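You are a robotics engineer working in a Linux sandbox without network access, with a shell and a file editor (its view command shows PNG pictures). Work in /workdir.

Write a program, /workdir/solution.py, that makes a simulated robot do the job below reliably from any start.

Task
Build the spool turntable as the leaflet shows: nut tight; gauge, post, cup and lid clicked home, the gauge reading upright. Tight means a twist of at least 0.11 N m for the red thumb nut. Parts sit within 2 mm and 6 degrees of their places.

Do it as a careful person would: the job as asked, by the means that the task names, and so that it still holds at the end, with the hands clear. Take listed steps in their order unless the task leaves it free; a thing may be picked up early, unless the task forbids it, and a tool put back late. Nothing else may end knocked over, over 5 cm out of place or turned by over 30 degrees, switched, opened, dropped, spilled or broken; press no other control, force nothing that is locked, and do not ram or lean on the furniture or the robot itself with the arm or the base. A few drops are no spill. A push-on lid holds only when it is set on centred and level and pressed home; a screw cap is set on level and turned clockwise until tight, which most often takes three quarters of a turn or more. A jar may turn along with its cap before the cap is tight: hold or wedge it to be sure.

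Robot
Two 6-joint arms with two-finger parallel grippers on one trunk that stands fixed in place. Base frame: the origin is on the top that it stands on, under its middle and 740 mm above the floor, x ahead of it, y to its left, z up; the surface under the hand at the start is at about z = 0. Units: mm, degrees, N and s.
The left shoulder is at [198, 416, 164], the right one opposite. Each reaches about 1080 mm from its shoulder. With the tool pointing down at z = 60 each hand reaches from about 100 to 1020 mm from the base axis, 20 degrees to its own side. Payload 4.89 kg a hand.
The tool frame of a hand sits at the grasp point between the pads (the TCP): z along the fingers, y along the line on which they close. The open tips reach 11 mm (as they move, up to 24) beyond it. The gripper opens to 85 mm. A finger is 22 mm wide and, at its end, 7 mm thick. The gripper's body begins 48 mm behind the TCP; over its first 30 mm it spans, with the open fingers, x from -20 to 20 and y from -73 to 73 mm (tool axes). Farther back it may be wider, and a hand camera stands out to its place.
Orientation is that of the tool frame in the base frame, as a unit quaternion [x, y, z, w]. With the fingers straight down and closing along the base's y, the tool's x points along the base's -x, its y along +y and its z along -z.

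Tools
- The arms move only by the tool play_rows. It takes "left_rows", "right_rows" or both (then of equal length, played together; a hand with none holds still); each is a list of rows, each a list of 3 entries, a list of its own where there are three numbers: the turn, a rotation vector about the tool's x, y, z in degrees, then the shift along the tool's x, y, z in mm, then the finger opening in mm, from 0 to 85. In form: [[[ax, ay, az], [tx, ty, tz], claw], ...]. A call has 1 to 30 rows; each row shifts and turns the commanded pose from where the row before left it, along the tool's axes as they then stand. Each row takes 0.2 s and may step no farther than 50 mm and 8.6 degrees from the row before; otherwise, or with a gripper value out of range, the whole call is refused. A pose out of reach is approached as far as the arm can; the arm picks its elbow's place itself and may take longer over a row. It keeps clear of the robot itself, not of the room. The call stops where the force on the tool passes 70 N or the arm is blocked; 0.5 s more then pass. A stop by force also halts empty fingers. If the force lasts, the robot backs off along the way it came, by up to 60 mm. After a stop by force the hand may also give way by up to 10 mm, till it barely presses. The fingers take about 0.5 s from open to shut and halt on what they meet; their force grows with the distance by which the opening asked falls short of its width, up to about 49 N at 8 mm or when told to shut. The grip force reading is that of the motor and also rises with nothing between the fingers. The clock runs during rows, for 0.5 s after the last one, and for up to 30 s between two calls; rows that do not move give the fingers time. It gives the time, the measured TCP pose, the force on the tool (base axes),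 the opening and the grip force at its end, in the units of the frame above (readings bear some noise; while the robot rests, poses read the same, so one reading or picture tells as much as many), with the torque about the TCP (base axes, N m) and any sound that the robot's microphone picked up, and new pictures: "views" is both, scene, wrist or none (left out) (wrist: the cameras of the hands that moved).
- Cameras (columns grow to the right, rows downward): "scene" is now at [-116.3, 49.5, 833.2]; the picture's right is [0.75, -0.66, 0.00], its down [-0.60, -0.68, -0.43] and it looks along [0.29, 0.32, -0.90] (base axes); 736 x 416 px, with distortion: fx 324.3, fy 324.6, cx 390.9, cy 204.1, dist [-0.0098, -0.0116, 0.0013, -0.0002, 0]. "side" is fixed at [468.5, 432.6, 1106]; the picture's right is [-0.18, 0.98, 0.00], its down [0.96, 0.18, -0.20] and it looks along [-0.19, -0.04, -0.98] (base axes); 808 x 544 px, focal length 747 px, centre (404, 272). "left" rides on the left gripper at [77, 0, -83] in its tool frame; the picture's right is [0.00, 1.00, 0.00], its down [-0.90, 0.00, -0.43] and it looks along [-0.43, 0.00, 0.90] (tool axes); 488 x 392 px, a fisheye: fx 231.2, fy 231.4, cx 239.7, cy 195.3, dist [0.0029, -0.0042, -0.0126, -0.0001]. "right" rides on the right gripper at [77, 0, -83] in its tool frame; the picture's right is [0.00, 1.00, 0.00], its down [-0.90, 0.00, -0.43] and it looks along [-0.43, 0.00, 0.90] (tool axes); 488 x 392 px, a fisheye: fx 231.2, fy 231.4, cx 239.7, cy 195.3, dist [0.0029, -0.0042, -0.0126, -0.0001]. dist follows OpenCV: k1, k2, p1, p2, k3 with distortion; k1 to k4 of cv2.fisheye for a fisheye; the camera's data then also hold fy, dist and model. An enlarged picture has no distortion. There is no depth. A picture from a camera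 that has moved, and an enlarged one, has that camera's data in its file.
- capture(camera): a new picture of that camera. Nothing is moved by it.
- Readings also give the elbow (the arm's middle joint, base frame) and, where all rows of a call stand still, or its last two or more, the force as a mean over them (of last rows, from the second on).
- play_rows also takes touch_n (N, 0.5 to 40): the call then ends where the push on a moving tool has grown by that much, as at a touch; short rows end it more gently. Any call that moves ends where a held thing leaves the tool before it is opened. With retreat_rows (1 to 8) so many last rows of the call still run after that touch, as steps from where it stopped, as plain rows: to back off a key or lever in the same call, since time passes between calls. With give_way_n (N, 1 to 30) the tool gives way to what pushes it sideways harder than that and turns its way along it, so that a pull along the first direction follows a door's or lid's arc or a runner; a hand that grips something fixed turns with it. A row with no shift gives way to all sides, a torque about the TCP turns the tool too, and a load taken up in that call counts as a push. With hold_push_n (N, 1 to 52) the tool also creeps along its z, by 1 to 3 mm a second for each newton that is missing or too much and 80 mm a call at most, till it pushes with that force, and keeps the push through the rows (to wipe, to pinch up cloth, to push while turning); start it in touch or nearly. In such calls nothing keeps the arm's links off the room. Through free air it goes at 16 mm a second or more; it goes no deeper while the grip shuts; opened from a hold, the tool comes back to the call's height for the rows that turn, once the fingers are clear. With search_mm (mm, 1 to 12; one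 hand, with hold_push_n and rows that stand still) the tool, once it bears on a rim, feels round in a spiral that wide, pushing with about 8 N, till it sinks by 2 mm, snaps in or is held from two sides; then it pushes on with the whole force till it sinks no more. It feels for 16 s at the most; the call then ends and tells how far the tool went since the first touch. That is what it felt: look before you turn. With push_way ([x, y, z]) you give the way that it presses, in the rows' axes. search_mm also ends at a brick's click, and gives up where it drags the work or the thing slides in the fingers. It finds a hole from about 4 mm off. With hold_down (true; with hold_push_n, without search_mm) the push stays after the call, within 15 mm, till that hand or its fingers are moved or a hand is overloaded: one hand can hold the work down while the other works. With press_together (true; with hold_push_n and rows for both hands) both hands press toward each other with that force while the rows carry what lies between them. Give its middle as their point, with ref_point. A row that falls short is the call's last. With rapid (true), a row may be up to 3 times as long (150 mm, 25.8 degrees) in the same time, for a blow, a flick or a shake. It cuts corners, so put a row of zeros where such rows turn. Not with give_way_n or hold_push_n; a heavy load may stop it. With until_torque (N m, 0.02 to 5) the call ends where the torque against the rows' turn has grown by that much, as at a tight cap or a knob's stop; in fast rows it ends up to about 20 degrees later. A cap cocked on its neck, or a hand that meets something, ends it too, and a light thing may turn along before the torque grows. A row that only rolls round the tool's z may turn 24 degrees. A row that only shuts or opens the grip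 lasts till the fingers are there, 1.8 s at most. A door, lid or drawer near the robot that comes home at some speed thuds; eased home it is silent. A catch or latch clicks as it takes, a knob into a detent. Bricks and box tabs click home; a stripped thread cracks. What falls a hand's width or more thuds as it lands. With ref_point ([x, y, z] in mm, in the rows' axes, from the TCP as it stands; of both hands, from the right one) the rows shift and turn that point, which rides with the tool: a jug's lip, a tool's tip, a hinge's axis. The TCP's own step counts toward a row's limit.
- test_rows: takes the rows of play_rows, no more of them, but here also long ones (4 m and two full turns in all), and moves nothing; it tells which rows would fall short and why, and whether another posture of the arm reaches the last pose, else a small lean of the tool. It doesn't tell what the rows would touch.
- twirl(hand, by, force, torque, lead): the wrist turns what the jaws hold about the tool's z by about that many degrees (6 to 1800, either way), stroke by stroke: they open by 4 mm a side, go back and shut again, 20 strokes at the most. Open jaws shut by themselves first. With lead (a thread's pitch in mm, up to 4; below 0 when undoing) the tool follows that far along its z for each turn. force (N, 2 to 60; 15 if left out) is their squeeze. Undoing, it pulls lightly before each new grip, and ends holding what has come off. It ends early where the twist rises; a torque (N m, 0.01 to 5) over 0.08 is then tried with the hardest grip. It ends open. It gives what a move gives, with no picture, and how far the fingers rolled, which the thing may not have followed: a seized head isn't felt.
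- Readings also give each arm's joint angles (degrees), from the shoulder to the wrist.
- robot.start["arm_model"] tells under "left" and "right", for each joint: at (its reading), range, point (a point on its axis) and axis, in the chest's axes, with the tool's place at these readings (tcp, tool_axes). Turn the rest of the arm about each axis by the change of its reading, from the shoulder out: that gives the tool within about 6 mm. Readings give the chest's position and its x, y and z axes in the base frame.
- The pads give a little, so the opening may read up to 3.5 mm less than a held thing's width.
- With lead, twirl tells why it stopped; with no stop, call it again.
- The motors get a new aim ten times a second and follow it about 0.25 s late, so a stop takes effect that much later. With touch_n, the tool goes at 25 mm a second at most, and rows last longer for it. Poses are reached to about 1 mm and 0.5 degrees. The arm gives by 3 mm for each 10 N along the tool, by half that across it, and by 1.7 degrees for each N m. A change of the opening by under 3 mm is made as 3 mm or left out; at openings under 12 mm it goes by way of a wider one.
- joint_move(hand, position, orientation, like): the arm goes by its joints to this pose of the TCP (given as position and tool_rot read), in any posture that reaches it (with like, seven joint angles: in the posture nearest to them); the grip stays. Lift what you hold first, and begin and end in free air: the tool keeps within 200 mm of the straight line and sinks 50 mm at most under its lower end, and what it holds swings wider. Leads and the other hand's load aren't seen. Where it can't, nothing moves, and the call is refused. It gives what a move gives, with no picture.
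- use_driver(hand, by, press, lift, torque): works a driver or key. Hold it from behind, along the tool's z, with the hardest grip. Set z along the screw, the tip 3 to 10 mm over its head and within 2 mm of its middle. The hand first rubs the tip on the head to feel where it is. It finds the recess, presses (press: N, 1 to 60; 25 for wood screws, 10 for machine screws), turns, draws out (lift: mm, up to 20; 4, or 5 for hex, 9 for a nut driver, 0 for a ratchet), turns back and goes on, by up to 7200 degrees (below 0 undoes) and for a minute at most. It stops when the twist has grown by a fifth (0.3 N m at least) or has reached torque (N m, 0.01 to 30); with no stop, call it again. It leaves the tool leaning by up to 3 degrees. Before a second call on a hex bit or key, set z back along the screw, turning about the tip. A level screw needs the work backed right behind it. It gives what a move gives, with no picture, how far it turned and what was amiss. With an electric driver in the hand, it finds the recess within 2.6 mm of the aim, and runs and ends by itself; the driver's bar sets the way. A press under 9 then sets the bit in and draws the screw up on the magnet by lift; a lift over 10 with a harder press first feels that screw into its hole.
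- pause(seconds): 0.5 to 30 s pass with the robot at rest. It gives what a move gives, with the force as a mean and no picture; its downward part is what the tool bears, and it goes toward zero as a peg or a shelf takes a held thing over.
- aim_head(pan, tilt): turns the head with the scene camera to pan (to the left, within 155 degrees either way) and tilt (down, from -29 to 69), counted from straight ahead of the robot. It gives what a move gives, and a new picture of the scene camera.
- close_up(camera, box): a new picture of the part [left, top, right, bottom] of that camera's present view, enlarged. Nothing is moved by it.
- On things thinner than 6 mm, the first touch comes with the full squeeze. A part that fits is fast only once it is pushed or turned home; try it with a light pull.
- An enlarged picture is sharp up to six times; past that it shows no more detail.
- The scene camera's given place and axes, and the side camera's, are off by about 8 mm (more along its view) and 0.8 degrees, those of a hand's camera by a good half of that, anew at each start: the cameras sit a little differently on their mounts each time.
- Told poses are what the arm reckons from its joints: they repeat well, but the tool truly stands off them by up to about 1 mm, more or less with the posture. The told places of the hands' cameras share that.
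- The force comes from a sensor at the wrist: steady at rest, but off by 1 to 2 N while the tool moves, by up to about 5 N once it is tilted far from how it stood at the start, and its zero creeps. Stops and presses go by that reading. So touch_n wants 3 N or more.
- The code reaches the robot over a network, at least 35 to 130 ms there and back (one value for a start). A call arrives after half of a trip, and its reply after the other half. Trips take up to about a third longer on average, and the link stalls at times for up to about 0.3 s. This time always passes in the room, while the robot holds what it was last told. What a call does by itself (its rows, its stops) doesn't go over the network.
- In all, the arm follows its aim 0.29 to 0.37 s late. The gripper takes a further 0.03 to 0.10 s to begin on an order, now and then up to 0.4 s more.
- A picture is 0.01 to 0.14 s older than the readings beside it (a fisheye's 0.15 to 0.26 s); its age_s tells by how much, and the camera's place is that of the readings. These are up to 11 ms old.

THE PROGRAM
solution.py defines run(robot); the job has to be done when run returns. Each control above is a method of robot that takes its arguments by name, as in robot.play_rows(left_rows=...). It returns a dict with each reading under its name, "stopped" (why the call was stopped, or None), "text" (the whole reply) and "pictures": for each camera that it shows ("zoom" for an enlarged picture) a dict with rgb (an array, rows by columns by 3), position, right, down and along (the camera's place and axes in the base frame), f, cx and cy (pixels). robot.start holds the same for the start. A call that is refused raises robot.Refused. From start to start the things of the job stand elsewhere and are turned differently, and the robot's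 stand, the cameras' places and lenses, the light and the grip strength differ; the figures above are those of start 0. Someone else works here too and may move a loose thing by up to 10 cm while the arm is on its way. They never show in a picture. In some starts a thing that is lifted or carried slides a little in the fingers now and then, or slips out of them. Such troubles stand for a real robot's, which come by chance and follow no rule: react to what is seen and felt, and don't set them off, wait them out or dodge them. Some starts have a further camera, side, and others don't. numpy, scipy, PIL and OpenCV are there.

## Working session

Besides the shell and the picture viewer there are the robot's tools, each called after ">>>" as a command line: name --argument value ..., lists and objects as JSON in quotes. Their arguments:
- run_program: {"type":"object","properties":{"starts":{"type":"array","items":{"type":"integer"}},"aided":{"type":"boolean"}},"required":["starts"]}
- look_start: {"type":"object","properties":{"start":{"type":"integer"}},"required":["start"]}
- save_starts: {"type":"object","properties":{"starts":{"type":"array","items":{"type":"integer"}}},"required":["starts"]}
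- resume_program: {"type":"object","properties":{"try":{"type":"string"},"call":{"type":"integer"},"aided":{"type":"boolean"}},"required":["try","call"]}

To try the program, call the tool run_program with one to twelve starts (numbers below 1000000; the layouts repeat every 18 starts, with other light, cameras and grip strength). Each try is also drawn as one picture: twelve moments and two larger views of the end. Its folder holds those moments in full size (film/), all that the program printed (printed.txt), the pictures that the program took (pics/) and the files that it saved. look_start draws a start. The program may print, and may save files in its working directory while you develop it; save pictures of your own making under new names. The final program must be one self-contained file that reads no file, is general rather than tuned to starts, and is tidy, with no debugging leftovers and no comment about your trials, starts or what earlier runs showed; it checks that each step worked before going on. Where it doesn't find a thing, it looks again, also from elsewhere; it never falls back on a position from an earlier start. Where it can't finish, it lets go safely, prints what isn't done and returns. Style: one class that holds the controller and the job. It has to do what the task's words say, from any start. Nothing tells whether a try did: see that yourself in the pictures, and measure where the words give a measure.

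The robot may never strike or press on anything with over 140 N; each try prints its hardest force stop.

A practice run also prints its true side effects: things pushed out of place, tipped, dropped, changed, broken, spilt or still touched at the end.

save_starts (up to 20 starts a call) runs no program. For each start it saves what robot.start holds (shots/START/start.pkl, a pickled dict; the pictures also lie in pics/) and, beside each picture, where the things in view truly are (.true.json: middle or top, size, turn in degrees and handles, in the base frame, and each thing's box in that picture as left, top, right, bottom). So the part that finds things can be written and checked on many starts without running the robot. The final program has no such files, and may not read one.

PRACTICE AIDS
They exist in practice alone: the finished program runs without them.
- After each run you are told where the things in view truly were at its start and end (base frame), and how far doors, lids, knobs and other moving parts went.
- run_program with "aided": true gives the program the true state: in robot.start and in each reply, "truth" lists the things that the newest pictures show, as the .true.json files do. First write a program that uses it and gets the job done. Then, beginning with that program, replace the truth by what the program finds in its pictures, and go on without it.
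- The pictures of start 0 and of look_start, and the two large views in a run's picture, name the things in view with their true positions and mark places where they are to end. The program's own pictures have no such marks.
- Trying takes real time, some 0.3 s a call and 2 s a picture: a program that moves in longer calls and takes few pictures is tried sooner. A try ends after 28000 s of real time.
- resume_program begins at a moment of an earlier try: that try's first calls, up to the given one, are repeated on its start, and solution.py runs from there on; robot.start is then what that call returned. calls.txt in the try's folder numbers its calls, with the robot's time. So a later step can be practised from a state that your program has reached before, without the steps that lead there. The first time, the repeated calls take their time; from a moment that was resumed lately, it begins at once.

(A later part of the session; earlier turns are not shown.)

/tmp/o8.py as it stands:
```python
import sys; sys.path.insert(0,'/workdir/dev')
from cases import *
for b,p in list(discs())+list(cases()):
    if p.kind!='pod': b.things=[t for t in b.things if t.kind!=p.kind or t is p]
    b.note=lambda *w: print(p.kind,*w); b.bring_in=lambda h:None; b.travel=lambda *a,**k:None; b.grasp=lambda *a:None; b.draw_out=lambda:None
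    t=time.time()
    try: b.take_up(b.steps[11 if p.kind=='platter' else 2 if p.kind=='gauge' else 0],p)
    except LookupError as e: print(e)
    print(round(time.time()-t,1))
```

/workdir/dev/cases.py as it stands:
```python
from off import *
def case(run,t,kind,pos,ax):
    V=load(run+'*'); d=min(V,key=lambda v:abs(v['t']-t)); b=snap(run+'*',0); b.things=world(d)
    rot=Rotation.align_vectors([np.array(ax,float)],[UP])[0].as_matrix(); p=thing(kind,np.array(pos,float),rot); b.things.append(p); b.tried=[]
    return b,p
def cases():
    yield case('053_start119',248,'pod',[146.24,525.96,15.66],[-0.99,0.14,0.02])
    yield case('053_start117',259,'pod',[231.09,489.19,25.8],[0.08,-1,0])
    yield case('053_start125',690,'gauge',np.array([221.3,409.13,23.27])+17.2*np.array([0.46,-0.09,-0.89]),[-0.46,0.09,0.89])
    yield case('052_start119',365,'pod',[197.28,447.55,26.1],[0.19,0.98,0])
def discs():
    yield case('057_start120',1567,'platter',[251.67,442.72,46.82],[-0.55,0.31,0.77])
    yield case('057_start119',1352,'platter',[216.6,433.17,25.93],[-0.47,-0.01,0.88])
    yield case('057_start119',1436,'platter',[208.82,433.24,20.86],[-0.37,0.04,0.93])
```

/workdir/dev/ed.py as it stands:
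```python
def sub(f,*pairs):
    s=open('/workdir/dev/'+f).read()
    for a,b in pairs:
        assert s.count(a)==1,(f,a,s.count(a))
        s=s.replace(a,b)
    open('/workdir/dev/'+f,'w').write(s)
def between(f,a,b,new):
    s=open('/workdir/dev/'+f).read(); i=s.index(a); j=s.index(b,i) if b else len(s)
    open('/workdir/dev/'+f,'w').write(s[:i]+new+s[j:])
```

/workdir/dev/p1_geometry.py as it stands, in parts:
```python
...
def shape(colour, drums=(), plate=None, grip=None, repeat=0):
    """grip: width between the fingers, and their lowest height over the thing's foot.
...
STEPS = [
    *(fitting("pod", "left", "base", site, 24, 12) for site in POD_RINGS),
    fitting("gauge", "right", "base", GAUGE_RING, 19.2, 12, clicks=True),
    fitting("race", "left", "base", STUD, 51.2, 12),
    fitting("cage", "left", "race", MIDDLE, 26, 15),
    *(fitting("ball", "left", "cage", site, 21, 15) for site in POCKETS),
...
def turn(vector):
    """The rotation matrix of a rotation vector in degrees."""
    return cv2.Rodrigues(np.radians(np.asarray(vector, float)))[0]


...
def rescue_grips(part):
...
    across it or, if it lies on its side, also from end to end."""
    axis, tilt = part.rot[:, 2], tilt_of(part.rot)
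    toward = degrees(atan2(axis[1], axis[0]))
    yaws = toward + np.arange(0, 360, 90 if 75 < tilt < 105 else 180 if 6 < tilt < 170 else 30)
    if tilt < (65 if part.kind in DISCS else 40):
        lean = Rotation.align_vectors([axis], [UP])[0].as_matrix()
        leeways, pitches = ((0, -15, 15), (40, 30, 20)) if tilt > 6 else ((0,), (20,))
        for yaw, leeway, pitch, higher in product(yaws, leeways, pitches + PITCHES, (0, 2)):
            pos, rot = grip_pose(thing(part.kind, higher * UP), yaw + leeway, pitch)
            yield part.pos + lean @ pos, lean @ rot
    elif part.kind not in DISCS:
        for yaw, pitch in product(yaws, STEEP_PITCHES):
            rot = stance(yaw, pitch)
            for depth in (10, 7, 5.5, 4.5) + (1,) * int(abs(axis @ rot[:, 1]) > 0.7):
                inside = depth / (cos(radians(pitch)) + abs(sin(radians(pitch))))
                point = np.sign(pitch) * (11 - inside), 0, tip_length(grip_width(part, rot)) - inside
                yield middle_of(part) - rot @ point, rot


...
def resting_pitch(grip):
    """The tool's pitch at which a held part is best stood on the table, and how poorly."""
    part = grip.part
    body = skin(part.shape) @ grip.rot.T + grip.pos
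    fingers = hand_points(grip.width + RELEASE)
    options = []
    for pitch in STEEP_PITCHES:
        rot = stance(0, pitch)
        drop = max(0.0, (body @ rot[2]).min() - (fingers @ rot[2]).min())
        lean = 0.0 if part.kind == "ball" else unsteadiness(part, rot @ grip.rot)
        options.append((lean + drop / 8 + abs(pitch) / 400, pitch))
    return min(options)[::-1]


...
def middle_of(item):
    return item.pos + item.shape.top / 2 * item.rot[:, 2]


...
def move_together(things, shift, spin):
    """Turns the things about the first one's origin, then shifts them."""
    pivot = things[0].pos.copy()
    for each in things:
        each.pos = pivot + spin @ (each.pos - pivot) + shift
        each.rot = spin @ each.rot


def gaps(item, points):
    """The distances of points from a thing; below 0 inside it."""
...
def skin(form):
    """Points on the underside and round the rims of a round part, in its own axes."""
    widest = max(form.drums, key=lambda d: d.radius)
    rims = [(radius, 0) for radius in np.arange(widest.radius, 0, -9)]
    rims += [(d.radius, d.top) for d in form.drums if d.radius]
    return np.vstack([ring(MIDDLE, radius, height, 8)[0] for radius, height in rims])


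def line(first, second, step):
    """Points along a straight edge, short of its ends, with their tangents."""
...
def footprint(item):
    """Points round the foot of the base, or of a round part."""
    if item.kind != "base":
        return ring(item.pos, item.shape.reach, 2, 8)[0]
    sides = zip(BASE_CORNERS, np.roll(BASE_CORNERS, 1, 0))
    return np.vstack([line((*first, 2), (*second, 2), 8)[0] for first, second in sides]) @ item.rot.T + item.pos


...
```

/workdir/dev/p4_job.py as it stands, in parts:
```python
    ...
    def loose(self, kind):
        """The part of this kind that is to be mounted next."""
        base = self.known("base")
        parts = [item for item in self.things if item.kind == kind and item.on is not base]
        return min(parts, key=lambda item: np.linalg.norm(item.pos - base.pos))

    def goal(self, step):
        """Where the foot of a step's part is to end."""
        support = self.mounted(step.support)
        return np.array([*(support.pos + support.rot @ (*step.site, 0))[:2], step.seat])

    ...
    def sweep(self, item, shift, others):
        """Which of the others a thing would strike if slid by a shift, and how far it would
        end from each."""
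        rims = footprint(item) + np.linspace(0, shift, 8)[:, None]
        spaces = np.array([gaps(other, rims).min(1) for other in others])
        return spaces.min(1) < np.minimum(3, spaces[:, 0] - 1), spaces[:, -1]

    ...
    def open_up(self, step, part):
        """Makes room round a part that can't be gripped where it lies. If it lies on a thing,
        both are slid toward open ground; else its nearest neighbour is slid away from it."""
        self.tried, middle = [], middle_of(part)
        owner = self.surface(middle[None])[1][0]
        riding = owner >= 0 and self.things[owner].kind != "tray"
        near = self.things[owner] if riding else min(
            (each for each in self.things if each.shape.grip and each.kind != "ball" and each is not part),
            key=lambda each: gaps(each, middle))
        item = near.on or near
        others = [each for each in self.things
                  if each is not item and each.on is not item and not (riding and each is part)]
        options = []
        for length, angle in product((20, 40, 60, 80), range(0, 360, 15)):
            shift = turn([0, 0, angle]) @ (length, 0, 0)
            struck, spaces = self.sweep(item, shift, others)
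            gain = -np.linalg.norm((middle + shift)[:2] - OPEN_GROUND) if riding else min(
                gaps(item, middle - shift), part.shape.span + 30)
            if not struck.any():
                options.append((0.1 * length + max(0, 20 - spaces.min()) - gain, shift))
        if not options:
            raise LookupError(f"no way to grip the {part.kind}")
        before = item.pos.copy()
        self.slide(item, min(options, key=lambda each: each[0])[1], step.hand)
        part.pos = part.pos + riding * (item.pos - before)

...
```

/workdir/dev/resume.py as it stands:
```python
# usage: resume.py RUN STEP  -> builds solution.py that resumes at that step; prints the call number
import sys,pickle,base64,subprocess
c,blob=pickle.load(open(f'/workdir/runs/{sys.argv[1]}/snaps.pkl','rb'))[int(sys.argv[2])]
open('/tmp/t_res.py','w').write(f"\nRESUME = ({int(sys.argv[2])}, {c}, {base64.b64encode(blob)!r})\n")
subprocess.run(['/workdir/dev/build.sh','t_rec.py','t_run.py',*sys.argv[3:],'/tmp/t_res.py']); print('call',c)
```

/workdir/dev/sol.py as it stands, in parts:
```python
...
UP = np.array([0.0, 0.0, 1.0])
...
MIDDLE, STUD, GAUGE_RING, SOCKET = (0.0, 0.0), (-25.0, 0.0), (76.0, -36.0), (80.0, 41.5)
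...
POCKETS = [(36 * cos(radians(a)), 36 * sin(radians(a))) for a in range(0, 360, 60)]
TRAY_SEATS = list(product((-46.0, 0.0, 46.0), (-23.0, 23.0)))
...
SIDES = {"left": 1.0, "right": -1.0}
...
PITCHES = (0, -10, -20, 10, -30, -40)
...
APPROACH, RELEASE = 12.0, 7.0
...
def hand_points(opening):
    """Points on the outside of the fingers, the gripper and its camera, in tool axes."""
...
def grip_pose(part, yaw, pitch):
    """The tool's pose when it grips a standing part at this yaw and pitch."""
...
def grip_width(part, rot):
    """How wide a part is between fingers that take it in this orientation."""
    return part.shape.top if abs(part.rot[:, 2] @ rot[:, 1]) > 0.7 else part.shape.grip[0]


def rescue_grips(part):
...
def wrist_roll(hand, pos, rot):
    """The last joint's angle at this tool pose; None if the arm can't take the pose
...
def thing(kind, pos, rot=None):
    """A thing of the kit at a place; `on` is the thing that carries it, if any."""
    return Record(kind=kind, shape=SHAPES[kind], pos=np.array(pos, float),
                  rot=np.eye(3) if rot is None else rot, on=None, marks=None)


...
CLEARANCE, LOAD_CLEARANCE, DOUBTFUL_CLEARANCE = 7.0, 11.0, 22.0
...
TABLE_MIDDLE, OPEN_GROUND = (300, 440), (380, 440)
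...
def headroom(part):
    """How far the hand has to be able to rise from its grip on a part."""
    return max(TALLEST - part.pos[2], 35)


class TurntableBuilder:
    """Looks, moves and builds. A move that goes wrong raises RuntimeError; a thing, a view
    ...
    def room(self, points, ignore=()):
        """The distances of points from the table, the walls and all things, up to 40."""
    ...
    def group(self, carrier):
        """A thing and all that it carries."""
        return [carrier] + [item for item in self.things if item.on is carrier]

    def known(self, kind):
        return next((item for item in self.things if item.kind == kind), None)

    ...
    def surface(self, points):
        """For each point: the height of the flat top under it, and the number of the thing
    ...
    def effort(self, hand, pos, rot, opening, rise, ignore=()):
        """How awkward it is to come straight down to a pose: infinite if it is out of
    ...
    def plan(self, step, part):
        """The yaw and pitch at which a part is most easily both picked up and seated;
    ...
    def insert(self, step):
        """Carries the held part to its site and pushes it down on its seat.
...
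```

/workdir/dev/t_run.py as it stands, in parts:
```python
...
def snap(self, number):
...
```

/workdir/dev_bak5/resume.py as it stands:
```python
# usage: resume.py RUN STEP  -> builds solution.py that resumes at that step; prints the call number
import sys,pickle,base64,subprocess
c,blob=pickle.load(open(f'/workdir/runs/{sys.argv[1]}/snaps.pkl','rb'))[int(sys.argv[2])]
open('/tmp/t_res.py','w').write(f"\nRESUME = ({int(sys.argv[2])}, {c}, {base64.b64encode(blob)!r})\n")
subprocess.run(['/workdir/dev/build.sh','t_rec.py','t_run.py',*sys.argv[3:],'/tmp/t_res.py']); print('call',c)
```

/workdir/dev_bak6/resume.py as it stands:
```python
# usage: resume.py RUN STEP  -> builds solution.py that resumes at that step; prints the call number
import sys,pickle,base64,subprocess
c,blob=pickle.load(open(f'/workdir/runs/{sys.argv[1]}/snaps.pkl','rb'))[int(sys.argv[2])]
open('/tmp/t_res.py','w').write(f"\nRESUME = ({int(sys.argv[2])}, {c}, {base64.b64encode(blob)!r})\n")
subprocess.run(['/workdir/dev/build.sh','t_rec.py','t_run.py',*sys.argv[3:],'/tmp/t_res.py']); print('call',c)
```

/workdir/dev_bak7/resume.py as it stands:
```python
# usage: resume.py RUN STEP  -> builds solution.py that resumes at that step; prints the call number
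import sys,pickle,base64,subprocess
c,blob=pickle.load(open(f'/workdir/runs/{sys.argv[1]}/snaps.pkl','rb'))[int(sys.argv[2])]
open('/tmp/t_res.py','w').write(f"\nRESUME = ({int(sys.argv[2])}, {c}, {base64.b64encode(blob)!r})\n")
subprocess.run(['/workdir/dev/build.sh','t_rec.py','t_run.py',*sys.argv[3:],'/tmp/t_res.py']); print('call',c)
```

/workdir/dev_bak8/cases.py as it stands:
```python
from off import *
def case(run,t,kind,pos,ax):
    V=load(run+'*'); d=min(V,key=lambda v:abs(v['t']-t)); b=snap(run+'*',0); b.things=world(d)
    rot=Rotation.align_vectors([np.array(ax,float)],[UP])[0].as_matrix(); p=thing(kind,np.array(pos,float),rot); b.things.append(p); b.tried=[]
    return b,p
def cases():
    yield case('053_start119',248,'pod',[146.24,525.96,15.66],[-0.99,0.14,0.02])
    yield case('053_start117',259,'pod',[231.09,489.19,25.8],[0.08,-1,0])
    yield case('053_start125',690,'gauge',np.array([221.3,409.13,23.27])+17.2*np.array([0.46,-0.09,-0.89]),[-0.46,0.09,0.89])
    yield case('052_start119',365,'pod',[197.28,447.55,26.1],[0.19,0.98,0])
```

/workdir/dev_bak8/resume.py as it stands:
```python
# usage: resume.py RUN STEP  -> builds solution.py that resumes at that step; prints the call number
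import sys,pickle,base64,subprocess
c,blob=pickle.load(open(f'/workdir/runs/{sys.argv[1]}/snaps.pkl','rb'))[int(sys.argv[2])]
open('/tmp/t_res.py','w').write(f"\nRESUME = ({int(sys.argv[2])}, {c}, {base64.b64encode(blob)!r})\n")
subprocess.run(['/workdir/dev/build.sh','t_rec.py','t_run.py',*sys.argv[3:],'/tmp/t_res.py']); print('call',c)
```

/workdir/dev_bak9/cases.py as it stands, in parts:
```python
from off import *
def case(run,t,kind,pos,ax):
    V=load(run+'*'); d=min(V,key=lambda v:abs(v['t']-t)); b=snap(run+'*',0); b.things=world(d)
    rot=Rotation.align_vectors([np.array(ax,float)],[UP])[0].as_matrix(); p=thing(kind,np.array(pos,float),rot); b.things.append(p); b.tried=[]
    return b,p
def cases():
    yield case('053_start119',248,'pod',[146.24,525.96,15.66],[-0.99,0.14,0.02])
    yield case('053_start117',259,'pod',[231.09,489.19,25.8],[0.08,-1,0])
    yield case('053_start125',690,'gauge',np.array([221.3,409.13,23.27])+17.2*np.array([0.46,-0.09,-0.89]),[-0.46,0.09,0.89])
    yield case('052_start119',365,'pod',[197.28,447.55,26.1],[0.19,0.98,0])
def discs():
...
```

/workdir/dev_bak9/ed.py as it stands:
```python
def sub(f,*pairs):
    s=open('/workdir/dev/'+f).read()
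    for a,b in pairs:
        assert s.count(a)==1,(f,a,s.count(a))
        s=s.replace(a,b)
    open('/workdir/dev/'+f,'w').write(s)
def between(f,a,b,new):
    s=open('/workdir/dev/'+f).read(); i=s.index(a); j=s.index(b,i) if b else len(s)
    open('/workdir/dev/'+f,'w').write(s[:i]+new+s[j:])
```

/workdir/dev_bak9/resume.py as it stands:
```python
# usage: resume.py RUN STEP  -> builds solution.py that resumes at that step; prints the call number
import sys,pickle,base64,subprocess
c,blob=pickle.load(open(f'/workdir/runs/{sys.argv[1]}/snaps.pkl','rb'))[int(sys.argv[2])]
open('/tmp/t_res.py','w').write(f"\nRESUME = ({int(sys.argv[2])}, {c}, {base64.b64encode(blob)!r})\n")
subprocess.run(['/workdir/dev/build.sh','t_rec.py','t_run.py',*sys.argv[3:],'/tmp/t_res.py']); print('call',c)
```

View /tmp/a.png

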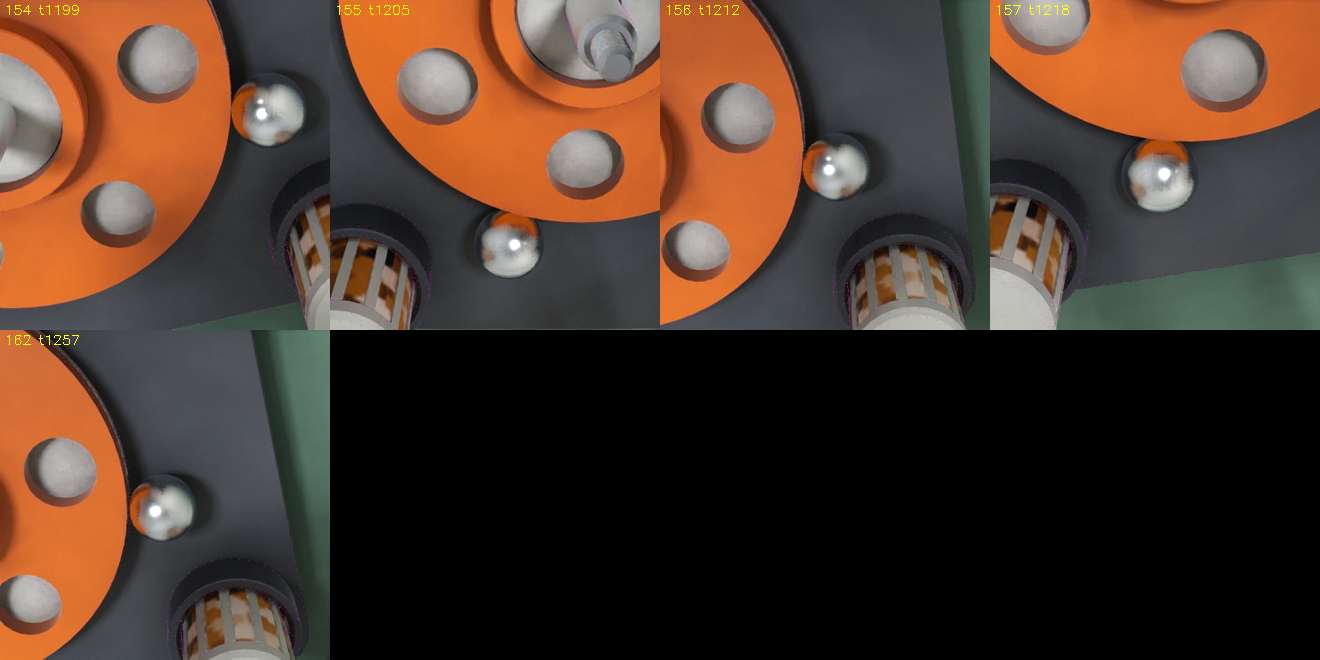

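```bash
cd /workdir/dev; cat >> cases.py <<'EOF'
def balls():
    for t,pos in ((1218,[289.91,512.19,12]),(1263,[318.67,484.53,12])):
        b,p=case('060_start109',t,'ball',pos,[0,0,1]); yield b,p
EOF
cat > /tmp/o10.py <<'EOF'
import sys; sys.path.insert(0,'/workdir/dev')
from cases import *
for b,p in balls():
    base=b.known('base'); print('local',(p.pos-base.pos)@base.rot, [t.kind for t in b.things].count('ball'))
    for extra in (12,8,5):
      for hand in SIDES:
        out=[]
        for yaw,pitch,higher in product(range(0,360,10),(20,*PITCHES),(0,2,3.5)):
            pos,rot=grip_pose(thing('ball',p.pos+higher*UP),yaw,pitch)
            if wrist_roll(hand,pos,rot) is None: continue
            pts=hand_points(16+extra); rooms=b.room(pts@rot.T+[[pos],[pos+9*UP]],[p]); m=(rooms-CLEARANCE*(pts[:,2]<-32))
            out.append((round(float(m.min()),1),yaw,pitch,higher,pts.reshape(-1,3)[m.min(0).argmin()].round().tolist()))
        print(extra,hand,sorted(out)[::-1][:3])
EOF
python3 /tmp/o10.py
```

```text
local [-81.03  15.11  12.  ] 6
12 left [(1.3, 40, -20, 3.5, [0.0, -14.0, 24.0]), (0.5, 50, -10, 3.5, [6.0, -14.0, 24.0]), (-0.1, 210, 0, 0, [-11.0, 14.0, 24.0])]
12 right [(-1.7, 270, -30, 2, [-6.0, 21.0, 24.0]), (-1.8, 270, -30, 3.5, [6.0, 29.0, -3.0]), (-2.0, 320, -30, 2, [-11.0, -14.0, 24.0])]
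8 left [(1.1, 40, -20, 3.5, [0.0, -12.0, 24.0]), (0.3, 50, -10, 3.5, [6.0, -12.0, 24.0]), (0.0, 40, -30, 3.5, [-11.0, -12.0, -13.0])]
8 right [(-1.1, 260, -20, 0, [6.0, 27.0, -3.0]), (-1.1, 80, 20, 0, [-6.0, -27.0, -3.0]), (-1.5, 270, -30, 2, [6.0, 27.0, -3.0])]
5 left [(1.2, 40, -30, 3.5, [-11.0, -10.0, -13.0]), (1.2, 40, -30, 2, [-11.0, -10.0, -13.0]), (1.0, 40, -20, 3.5, [0.0, -10.0, 24.0])]
5 right [(-1.1, 270, -20, 2, [0.0, 26.0, -3.0]), (-1.1, 90, 20, 2, [0.0, -26.0, -3.0]), (-1.3, 270, -30, 2, [6.0, 26.0, -3.0])]
local [-81.7   13.47  12.  ] 6
12 left [(1.3, 40, -20, 3.5, [0.0, -14.0, 24.0]), (0.5, 50, -10, 3.5, [6.0, -14.0, 24.0]), (0.2, 20, -30, 3.5, [-11.0, -21.0, 24.0])]
12 right [(-0.9, 60, 20, 3.5, [-11.0, -21.0, 24.0]), (-1.1, 260, -40, 3.5, [-21.0, -26.0, -48.0]), (-1.4, 260, -10, 2, [0.0, 29.0, -3.0])]
8 left [(1.1, 40, -20, 3.5, [0.0, -12.0, 24.0]), (0.3, 50, -10, 3.5, [6.0, -12.0, 24.0]), (0.3, 30, -20, 3.5, [-6.0, -19.0, 24.0])]
8 right [(-0.7, 70, 20, 3.5, [-11.0, -27.0, -3.0]), (-0.7, 70, 10, 2, [-6.0, -27.0, -3.0]), (-0.7, 60, 20, 3.5, [-11.0, -27.0, -3.0])]
5 left [(1.0, 40, -20, 3.5, [0.0, -10.0, 24.0]), (0.7, 90, -40, 3.5, [-6.0, 18.0, 24.0]), (0.6, 30, -20, 3.5, [-6.0, -18.0, 24.0])]
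5 right [(0.4, 230, -30, 3.5, [11.0, 18.0, 24.0]), (0.4, 230, -30, 2, [11.0, 18.0, 24.0]), (0.3, 260, -30, 3.5, [6.0, 26.0, -3.0])]
```

```bash
cd /workdir/dev; cat > /tmp/mc.py <<'EOF'
import sys; sys.path.insert(0,'/workdir/dev')
from cases import *
from multiprocessing import Pool
def any_grip(b,p,grips):
    for pos,rot in grips:
        for hand in SIDES:
            if b.effort(hand,pos,rot,grip_width(p,rot)+APPROACH,headroom(p),[p])<np.inf: return True
    return False
def fine(p):
    for higher,pitch,yaw in product((0,2,3.5),(*PITCHES,20),range(0,360,10)):
        yield grip_pose(thing('ball',p.pos+higher*UP),yaw,pitch)
def job(run):
    rng=np.random.default_rng(1); b=snap(run+'*',8); base=b.known('base'); tray=b.known('tray'); out=[]
    while len(out)<120:
        a=tray.pos+tray.rot@(*TRAY_SEATS[rng.integers(6)],0); c=base.pos+base.rot@(*np.add(STUD,POCKETS[rng.integers(6)]),0)
        pos=a+(c-a)*rng.uniform(0,1)+np.r_[rng.normal(0,15,2),0]; pos[2]=b.surface(pos[None])[0][0]
        if b.room(pos[None]+8*UP)[0]<7.9: continue
        p=thing('ball',pos); b.things.append(p)
        planned=any(b.plan(Record(**{**vars(b.steps[8]),'hand':h}),p) for h in SIDES)
        r=planned or any_grip(b,p,rescue_grips(p)); f=r or any_grip(b,p,fine(p))
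        out.append((planned,r,f,*((pos-base.pos)@base.rot),*((pos-tray.pos)@tray.rot)[:2])); b.things.pop()
    return np.array(out,float)
if __name__=='__main__':
    R=np.vstack(Pool(6).map(job,['060_start111','060_start113','060_start118','060_start121','060_start124','057_start119']))
    print(R[:,:3].mean(0)); print(R[R[:,1]==0][:,2:].round(0))
EOF
nproc; time python3 /tmp/mc.py
```

```text
2
[0.91 0.92 0.99]
[[   1.  -57.   51.   12.  163.  -84.]
 [   1.  -85.   24.   12.  133. -107.]
 [   1.  -66.   45.   12.  153.  -89.]
 [   1.  -64.   51.   12.  156.  -83.]
 [   1.  -93.   19.   12.  124. -111.]
 [   1.  -57.   51.   12.  163.  -84.]
 [   1.  -66.   57.   12.  156.  -76.]
 [   1.  -66.   57.   12.  155.  -77.]
 [   1. -119.   17.    0.  116.  -67.]
 [   1.  -84.   18.   12.  151.  -65.]
 [   1. -118.   18.    0.  117.  -66.]
 [   1.  -86.  -14.   12.  150.  -97.]
 [   1.  -56.   50.   12.  178.  -32.]
 [   1.  -82.   24.   12.  153.  -58.]
 [   1.  -87.   13.   12.  148.  -69.]
 [   1.  -65.   47.   12.  169.  -35.]
 [   1. -118.   17.    0.  117.  -66.]
 [   1.  -84.   21.   12.  151.  -62.]
 [   1.  -67.   44.   12.  168.  -38.]
 [   1.  -85.   16.   12.  157.  -58.]
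 [   1.  -80.   28.   12.  161.  -47.]
 [   1.  -88.  -16.   12.  155.  -90.]
 [   1.  -57.   49.   12.  182.  -24.]
 [   1.  -83.   24.   12.  158.  -51.]
 [   1.  -65.   43.   12.  175.  -31.]
 [   1.  -88.   12.   12.  153.  -63.]
 [   1.  -66.   46.   12.  173.  -28.]
 [   1.  -86.   19.   12.  156.  -55.]
 [   1.  -54.  -51.   12.  160. -104.]
 [   1.  -83.   13.   12.  147.  -35.]
 [   1.  -80.   27.   12.  153.  -22.]
 [   1.  -81.  -23.   12.  141.  -70.]
 [   1.  -93.  -23.   12.  129.  -67.]
 [   1. -119.    8.    0.  104.  -85.]
 [   1.  -88.   15.   12.  136.  -85.]
 [   1. -119.    7.    0.  104.  -86.]
 [   1.  -81.   25.   12.  145.  -77.]
 [   0.  -89.  -19.   12.  127. -118.]
 [   1.  -59.   50.   12.  172.  -57.]
 [   1.  -66.   44.   12.  163.  -61.]
 [   1. -118.   -6.    0.  102.  -99.]
 [   1.  -80.   26.   12.  147.  -76.]
 [   1.  -67.   41.   12.  162.  -64.]
 [   1.  -89.   16.   12.  135.  -83.]
 [   0.  -82.  -12.   12.  136. -113.]
 [   1.  -83.  -11.   12.  135. -111.]
 [   1.  -84.   17.   12.  141.  -83.]
 [   1. -123.  -27.    0.   93. -118.]
 [   0.  -65.   53.   12.  167.  -52.]
 [   1.    7.   21.   21.  230.  -99.]
 [   1. -118.   -9.    0.  111.  -56.]
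 [   0.  -84.   25.   12.  148.  -26.]
 [   1. -120.  -19.    0.  107.  -66.]
 [   1. -119.   -4.    0.  111.  -50.]
 [   1.  -86.   17.   12.  146.  -33.]
 [   1.  -84.    9.   12.  147.  -42.]
 [   0. -119.  -37.    0.  106.  -83.]]
real	3m59.439s
user	7m43.972s
sys	0m0.164s
```

```bash
cd /workdir/dev; cat > /tmp/e5.py <<'EOF'
import sys; sys.path.insert(0,'/workdir/dev')
from ed import *
sub('p1_geometry.py',
('''180 if 6 < tilt < 170 else 30)''','''180 if 6 < tilt < 170 else 10)'''),
('''        for yaw, leeway, pitch, higher in product(yaws, leeways, pitches + PITCHES, (0, 2)):
''','''        heights = (0, 2, 3.5) if part.kind == "ball" else (0, 2)
        for yaw, leeway, pitch, higher in product(yaws, leeways, pitches + PITCHES, heights):
'''))
between('p4_job.py','''        options = []
        for length, angle in product((20''','''        if not options:
            raise LookupError(f"no way to grip the {part.kind}")
        before''','''
        def freedom(shift):
            if riding:
                return -np.linalg.norm((middle + shift)[:2] - OPEN_GROUND)
            return min(gaps(item, middle - shift), part.shape.span + 30)

        options = []
        for length, angle in product((20, 40, 60, 80), range(0, 360, 15)):
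            shift = turn([0, 0, angle]) @ (length, 0, 0)
            struck, spaces = self.sweep(item, shift, others)
            if not struck.any() and freedom(shift) > freedom(0 * shift) + 10:
                options.append((0.1 * length + max(0, 20 - spaces.min()) - freedom(shift), shift))
''')
EOF
python3 /tmp/e5.py; ./build.sh t_rec.py t_run.py; python3 /tmp/o8.py; cat > /tmp/mc2.py <<'EOF'
import sys; sys.path.insert(0,'/workdir/dev')
from cases import *
from multiprocessing import Pool
def any_grip(b,p):
    for pos,rot in rescue_grips(p):
        for hand in SIDES:
            if b.effort(hand,pos,rot,grip_width(p,rot)+APPROACH,headroom(p),[p])<np.inf: return True
    return False
def job(a):
    run,n=a
    rng=np.random.default_rng(n); b=snap(run+'*',n); step=b.steps[n]
    if n>=11:
        b2=snap(run+'*',12); move_together(b.group(b.known('base')),b2.known('base').pos-b.known('base').pos,np.eye(3))
    src=b.loose(step.kind); b.things=[t for t in b.things if t is not src]; base=b.known('base'); out=[]; goal=b.goal(step)
    while len(out)<40:
        mid=src.pos+(goal-src.pos)*rng.uniform(0,1)**0.6+np.r_[rng.normal(0,20,2),0]
        lying=rng.random()<0.65; rot=turn([0,0,rng.uniform(0,360)])@turn([0,90*lying,0]); p=thing(step.kind,np.zeros(3),rot)
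        p.pos=mid-p.shape.top/2*rot[:,2]; sk=skin(p.shape)@rot.T
        floor=b.surface(mid[None])[0][0]; p.pos[2]=floor-sk[:,2].min()
        if b.room(sk+p.pos+0.3*UP).min()<0: continue
        b.things.append(p); out.append((n,lying,any_grip(b,p),*((middle_of(p)-base.pos)@base.rot),*middle_of(p)[:2])); b.things.pop()
    return np.array(out,float)
if __name__=='__main__':
    steps=(0,1,2,12,13,14,15,16)
    R=np.vstack(Pool(2).map(job,list(product(['060_start111','060_start124','057_start119','057_start112'],steps))))
    for n in steps: print(STEPS[n].kind,[round(R[(R[:,0]==n)&(R[:,1]==l),2].mean(),2) for l in (0,1)])
    print(R[R[:,2]==0][:,[0,1,3,4,5,6,7]].round(0))
EOF
time python3 /tmp/mc2.py
```

```text
platter take up right -41.11341508387917 -1.5990181266933754 6.913914385308294
0.0
platter take up right 167.92161482806333 2.6856486972791553 5.930427548308819
0.1
platter take up right 159.85991819010667 8.825459160923776 6.016223214316905
0.1
pod take up left 81.95093829832547 -49.999999999999986 35.70680600432903
0.1
pod take up right -85.42607874009916 -44.99999999999999 29.185227246802796
0.2
gauge take up right 168.92979742206063 2.2263068235271444 4.7539006675532285
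0.1
pod take up left 79.02775976218835 -59.99999999999997 9.504815333654712
0.3
pod [np.float64(1.0), np.float64(1.0)]
pod [np.float64(1.0), np.float64(0.98)]
gauge [np.float64(1.0), np.float64(1.0)]
nut [np.float64(1.0), np.float64(0.97)]
post [np.float64(1.0), np.float64(0.96)]
cup [np.float64(1.0), np.float64(1.0)]
felt [np.float64(1.0), np.float64(0.97)]
lid [np.float64(1.0), np.float64(0.99)]
[[  12.    1.   16.  -50.   23.  248.  401.]
 [  16.    1.  103.   57.   27.  353.  312.]
 [   1.    1. -204.   32.   18.  290.  617.]
 [  13.    1.   93.   81.    8.  356.  323.]
 [  13.    1.  121.   34.    8.  311.  292.]
 [  13.    1.  124.   41.    8.  318.  290.]
 [  13.    1.  128.   41.    8.  319.  286.]
 [  15.    1.   96.   19.   23.  295.  317.]
 [   1.    1. -223.   46.   18.  319.  640.]
 [  12.    1.   26.  -41.   23.  251.  393.]
 [  15.    1.  101.   24.   23.  299.  305.]
 [  12.    1.   19.  -50.   23.  223.  397.]
 [  15.    1.   99.   22.   23.  287.  311.]]
real	0m35.211s
user	1m0.675s
sys	0m0.103s
```

```bash
cd /workdir/dev; sed -n '560,567p' ../runs/060_start109/calls.txt; cat > /tmp/tail.py <<'EOF'

LATE = 564
STOP = 8
_ready = TurntableBuilder.get_ready
def get_ready(self, steps):
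    TurntableBuilder.get_ready = _ready
    ball = self.loose('ball'); ball.on = None; ball.pos = np.array([290., 512., 25.])
    raise RuntimeError('resumed after the drop')
TurntableBuilder.get_ready = get_ready
EOF
python3 resume.py 060_start109 6 /tmp/tail.py
```

```text
560 1169.6 s play_rows
561 1170.7 s play_rows
562 1176.1 s test_rows
563 1181.2 s play_rows
564 1182.7 s play_rows
565 1182.8 s test_rows
566 1185.1 s play_rows
567 1185.3 s test_rows
call 554
```

>>> resume_program --try "060_start109" --call 564 --aided true

```text
start 109: the program ran to its end; ended at 1336 s after 88 calls; force stops 0; side effects: none; picture: runs/061_start109/film.png
truly, at the start (base frame, mm): turntable base middle [258.0, 436.0, 31.0], turned -102.0 degrees; race disc middle [188.0, 628.0, 7.0], turned -89.0 degrees; ball cage middle [173.0, 758.0, 7.0], turned -72.0 degrees; spool platter middle [143.0, 231.0, 10.0], turned -92.0 degrees; sample spool middle [463.0, 147.0, 22.0], turned -107.0 degrees; steel ball middle [282.0, 711.0, 13.0], turned -92.0 degrees; steel ball middle [280.0, 666.0, 13.0], turned -92.0 degrees; steel ball middle [278.0, 620.0, 13.0], turned -92.0 degrees; steel ball middle [328.0, 710.0, 13.0], turned -92.0 degrees; steel ball middle [326.0, 664.0, 13.0], turned -92.0 degrees; steel ball middle [324.0, 618.0, 13.0], turned -92.0 degrees; felt plug middle [357.0, 237.0, 9.0], turned -76.0 degrees; desiccant pod middle [281.0, 774.0, 20.0], turned -85.0 degrees; desiccant pod middle [454.0, 779.0, 20.0], turned -120.0 degrees; red thumb nut middle [73.0, 134.0, 7.0], turned -69.0 degrees; wiper post middle [305.0, 271.0, 24.0], turned -79.0 degrees
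truly, at the end (base frame, mm): turntable base middle [257.0, 436.0, 31.0], turned -102.0 degrees; race disc middle [262.0, 461.0, 19.0], turned 132.0 degrees; ball cage middle [262.0, 460.0, 22.0], turned -162.0 degrees; spool platter middle [143.0, 231.0, 10.0], turned -92.0 degrees; sample spool middle [463.0, 147.0, 22.0], turned -107.0 degrees; steel ball middle [281.0, 716.0, 13.0], turned -91.0 degrees; steel ball middle [297.0, 472.0, 23.0], turned -139.0 degrees; steel ball middle [254.0, 424.0, 23.0], turned -119.0 degrees; steel ball middle [327.0, 715.0, 13.0], turned -91.0 degrees; steel ball middle [326.0, 669.0, 13.0], turned -91.0 degrees; steel ball middle [290.0, 436.0, 23.0], turned 44.0 degrees; felt plug middle [357.0, 237.0, 9.0], turned -76.0 degrees; desiccant pod middle [228.0, 536.0, 32.0], turned 165.0 degrees; desiccant pod middle [325.0, 514.0, 32.0], turned -13.0 degrees; red thumb nut middle [73.0, 134.0, 7.0], turned -69.0 degrees; wiper post middle [305.0, 271.0, 24.0], turned -79.0 degrees
EXIT 
troubles: ['1183s resumed after the drop'] cpu 15
```

```bash
cd /workdir; cp -r dev dev_bak10; cd dev; python3 final.py /workdir/solution.py; python3 -m py_compile /workdir/solution.py; grep -n -i -E "note\(|snap\(|truth|pickle|open\(|INJECT|print\(|^class " /workdir/solution.py; grep -n "#" /workdir/solution.py | grep -v -- "-----"; awk '/def open_up/,/def get_ready/' /workdir/solution.py; awk '/^def rescue_grips/,/^def grip_on/' /workdir/solution.py
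```

```text
2058 lines; over 110 wide: [426]
421:def footprint(item):
580:    figures are: below 0 if the gauge is in truth turned by half a turn."""
720:class TurntableBuilder:
1219:    def in_the_open(self, view, points):
1240:            seen, scores = self.in_the_open(view, ground.reshape(-1, 3)), np.zeros(owners.shape)
1244:            seen = self.in_the_open(view, ground.reshape(-1, 3) + 0.2 * UP).reshape(owners.shape)
1481:        rims = footprint(item) + np.linspace(0, shift, 8)[:, None]
2047:            print(f"Stopped: {trouble}.")
2051:            print("Not mounted: " + ", ".join(step.kind for step in self.undone()) + ".")
124:# Colours as log(red / green), log(blue / green) and log(green), less those of the mat.
709:# How far a calibration's unknowns commonly stray: the camera's shift and turn on the hand,
710:# then the shift of the part that is looked at, whose height is that of the table.
    def open_up(self, step, part):
        """Makes room round a part that can't be gripped where it lies. If it lies on a thing,
        both are slid toward open ground; else its nearest neighbour is slid away from it."""
        self.tried, middle = [], middle_of(part)
        owner = self.surface(middle[None])[1][0]
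        riding = owner >= 0 and self.things[owner].kind != "tray"
        near = self.things[owner] if riding else min(
            (each for each in self.things if each.shape.grip and each.kind != "ball" and each is not part),
            key=lambda each: gaps(each, middle))
        item = near.on or near
        others = [each for each in self.things
                  if each is not item and each.on is not item and not (riding and each is part)]

        def freedom(shift):
            if riding:
                return -np.linalg.norm((middle + shift)[:2] - OPEN_GROUND)
            return min(gaps(item, middle - shift), part.shape.span + 30)

        options = []
        for length, angle in product((20, 40, 60, 80), range(0, 360, 15)):
            shift = turn([0, 0, angle]) @ (length, 0, 0)
            struck, spaces = self.sweep(item, shift, others)
            if not struck.any() and freedom(shift) > freedom(0 * shift) + 10:
                options.append((0.1 * length + max(0, 20 - spaces.min()) - freedom(shift), shift))
        if not options:
            raise LookupError(f"no way to grip the {part.kind}")
        before = item.pos.copy()
        self.slide(item, min(options, key=lambda each: each[0])[1], step.hand)
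        part.pos = part.pos + riding * (item.pos - before)

    def recover(self, steps, part):
        """After a trouble, finds the part and sees to it that it can be picked up again; if
        picking it keeps failing, it is stood elsewhere. If it is in the site of one of the
        steps already, returns that step."""
        step = steps[0]
        for _ in range(5):
            self.back_off(step)
            part.pos = part.pos - max(0, middle_of(part)[2] - TALLEST + 10) * UP
            self.locate_base(step.hand)
            if step.clicks and self.clicked:
                part.pos, part.rot = self.goal(step), self.known("base").rot
                return step
            if part.on and part.on.kind == "tray":
                self.find_again(step.hand, part.on)
            part.on, middle = None, middle_of(part)
            guesses = [np.array([*middle[:2], self.surface(middle[None])[0][0] + part.shape.top / 2])]
            if hypot(*(middle - self.goal(step))[:2]) < 35:
                guesses.insert(0, self.goal(step) + part.shape.top / 2 * UP)
            self.hunt(step.hand, part, guesses)
            if part.kind == "ball" and gaps(self.known("tray"), part.pos + 2 * UP) < -1:
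                part.on = self.known("tray")
            site = next((each for each in steps if each.kind == part.kind and self.on_site(each, part)), None)
            if site or not tilt_of(part.rot) and not self.seatable(step):
                return site
            for hand in sorted(SIDES, key=lambda name: name != step.hand):
                if self.vain_picks < 3 and self.plan(Record(**{**vars(step), "hand": hand}), part):
                    step.hand = hand
                    return None
            self.vain_picks = 0
            try:
                self.take_up(step, part)
            except LookupError:
                self.open_up(step, part)
        raise RuntimeError(f"the {part.kind} could not be stood up")

    # ----------------------------------------------------------------------- building

    def get_ready(self, steps):
def rescue_grips(part):
    """The tool poses that grip a part however it lies, with the fingers closing nearly level:
    across it or, if it lies on its side, also from end to end."""
    axis, tilt = part.rot[:, 2], tilt_of(part.rot)
    toward = degrees(atan2(axis[1], axis[0]))
    yaws = toward + np.arange(0, 360, 90 if 75 < tilt < 105 else 180 if 6 < tilt < 170 else 10)
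    if tilt < (65 if part.kind in DISCS else 40):
        lean = Rotation.align_vectors([axis], [UP])[0].as_matrix()
        leeways, pitches = ((0, -15, 15), (40, 30, 20)) if tilt > 6 else ((0,), (20,))
        heights = (0, 2, 3.5) if part.kind == "ball" else (0, 2)
        for yaw, leeway, pitch, higher in product(yaws, leeways, pitches + PITCHES, heights):
            pos, rot = grip_pose(thing(part.kind, higher * UP), yaw + leeway, pitch)
            yield part.pos + lean @ pos, lean @ rot
    elif part.kind not in DISCS:
        for yaw, pitch in product(yaws, STEEP_PITCHES):
            rot = stance(yaw, pitch)
            for depth in (10, 7, 5.5, 4.5) + (1,) * int(abs(axis @ rot[:, 1]) > 0.7):
                inside = depth / (cos(radians(pitch)) + abs(sin(radians(pitch))))
                point = np.sign(pitch) * (11 - inside), 0, tip_length(grip_width(part, rot)) - inside
                yield middle_of(part) - rot @ point, rot


def grip_on(hand, part, pos, rot):
```

```bash
cd /workdir/dev; python3 - <<'EOF'
from ed import *
sub('p1_geometry.py',('''    return np.vstack([line((*first, 2), (*second, 2), 8)[0] for first, second in sides]) @ item.rot.T + item.pos
''','''    points = np.vstack([line((*first, 2), (*second, 2), 8)[0] for first, second in sides])
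    return points @ item.rot.T + item.pos
'''))
EOF
python3 final.py /workdir/solution.py; python3 -m py_compile /workdir/solution.py; cp /workdir/solution.py final_062.py
```

```text
2059 lines; over 110 wide: []
```

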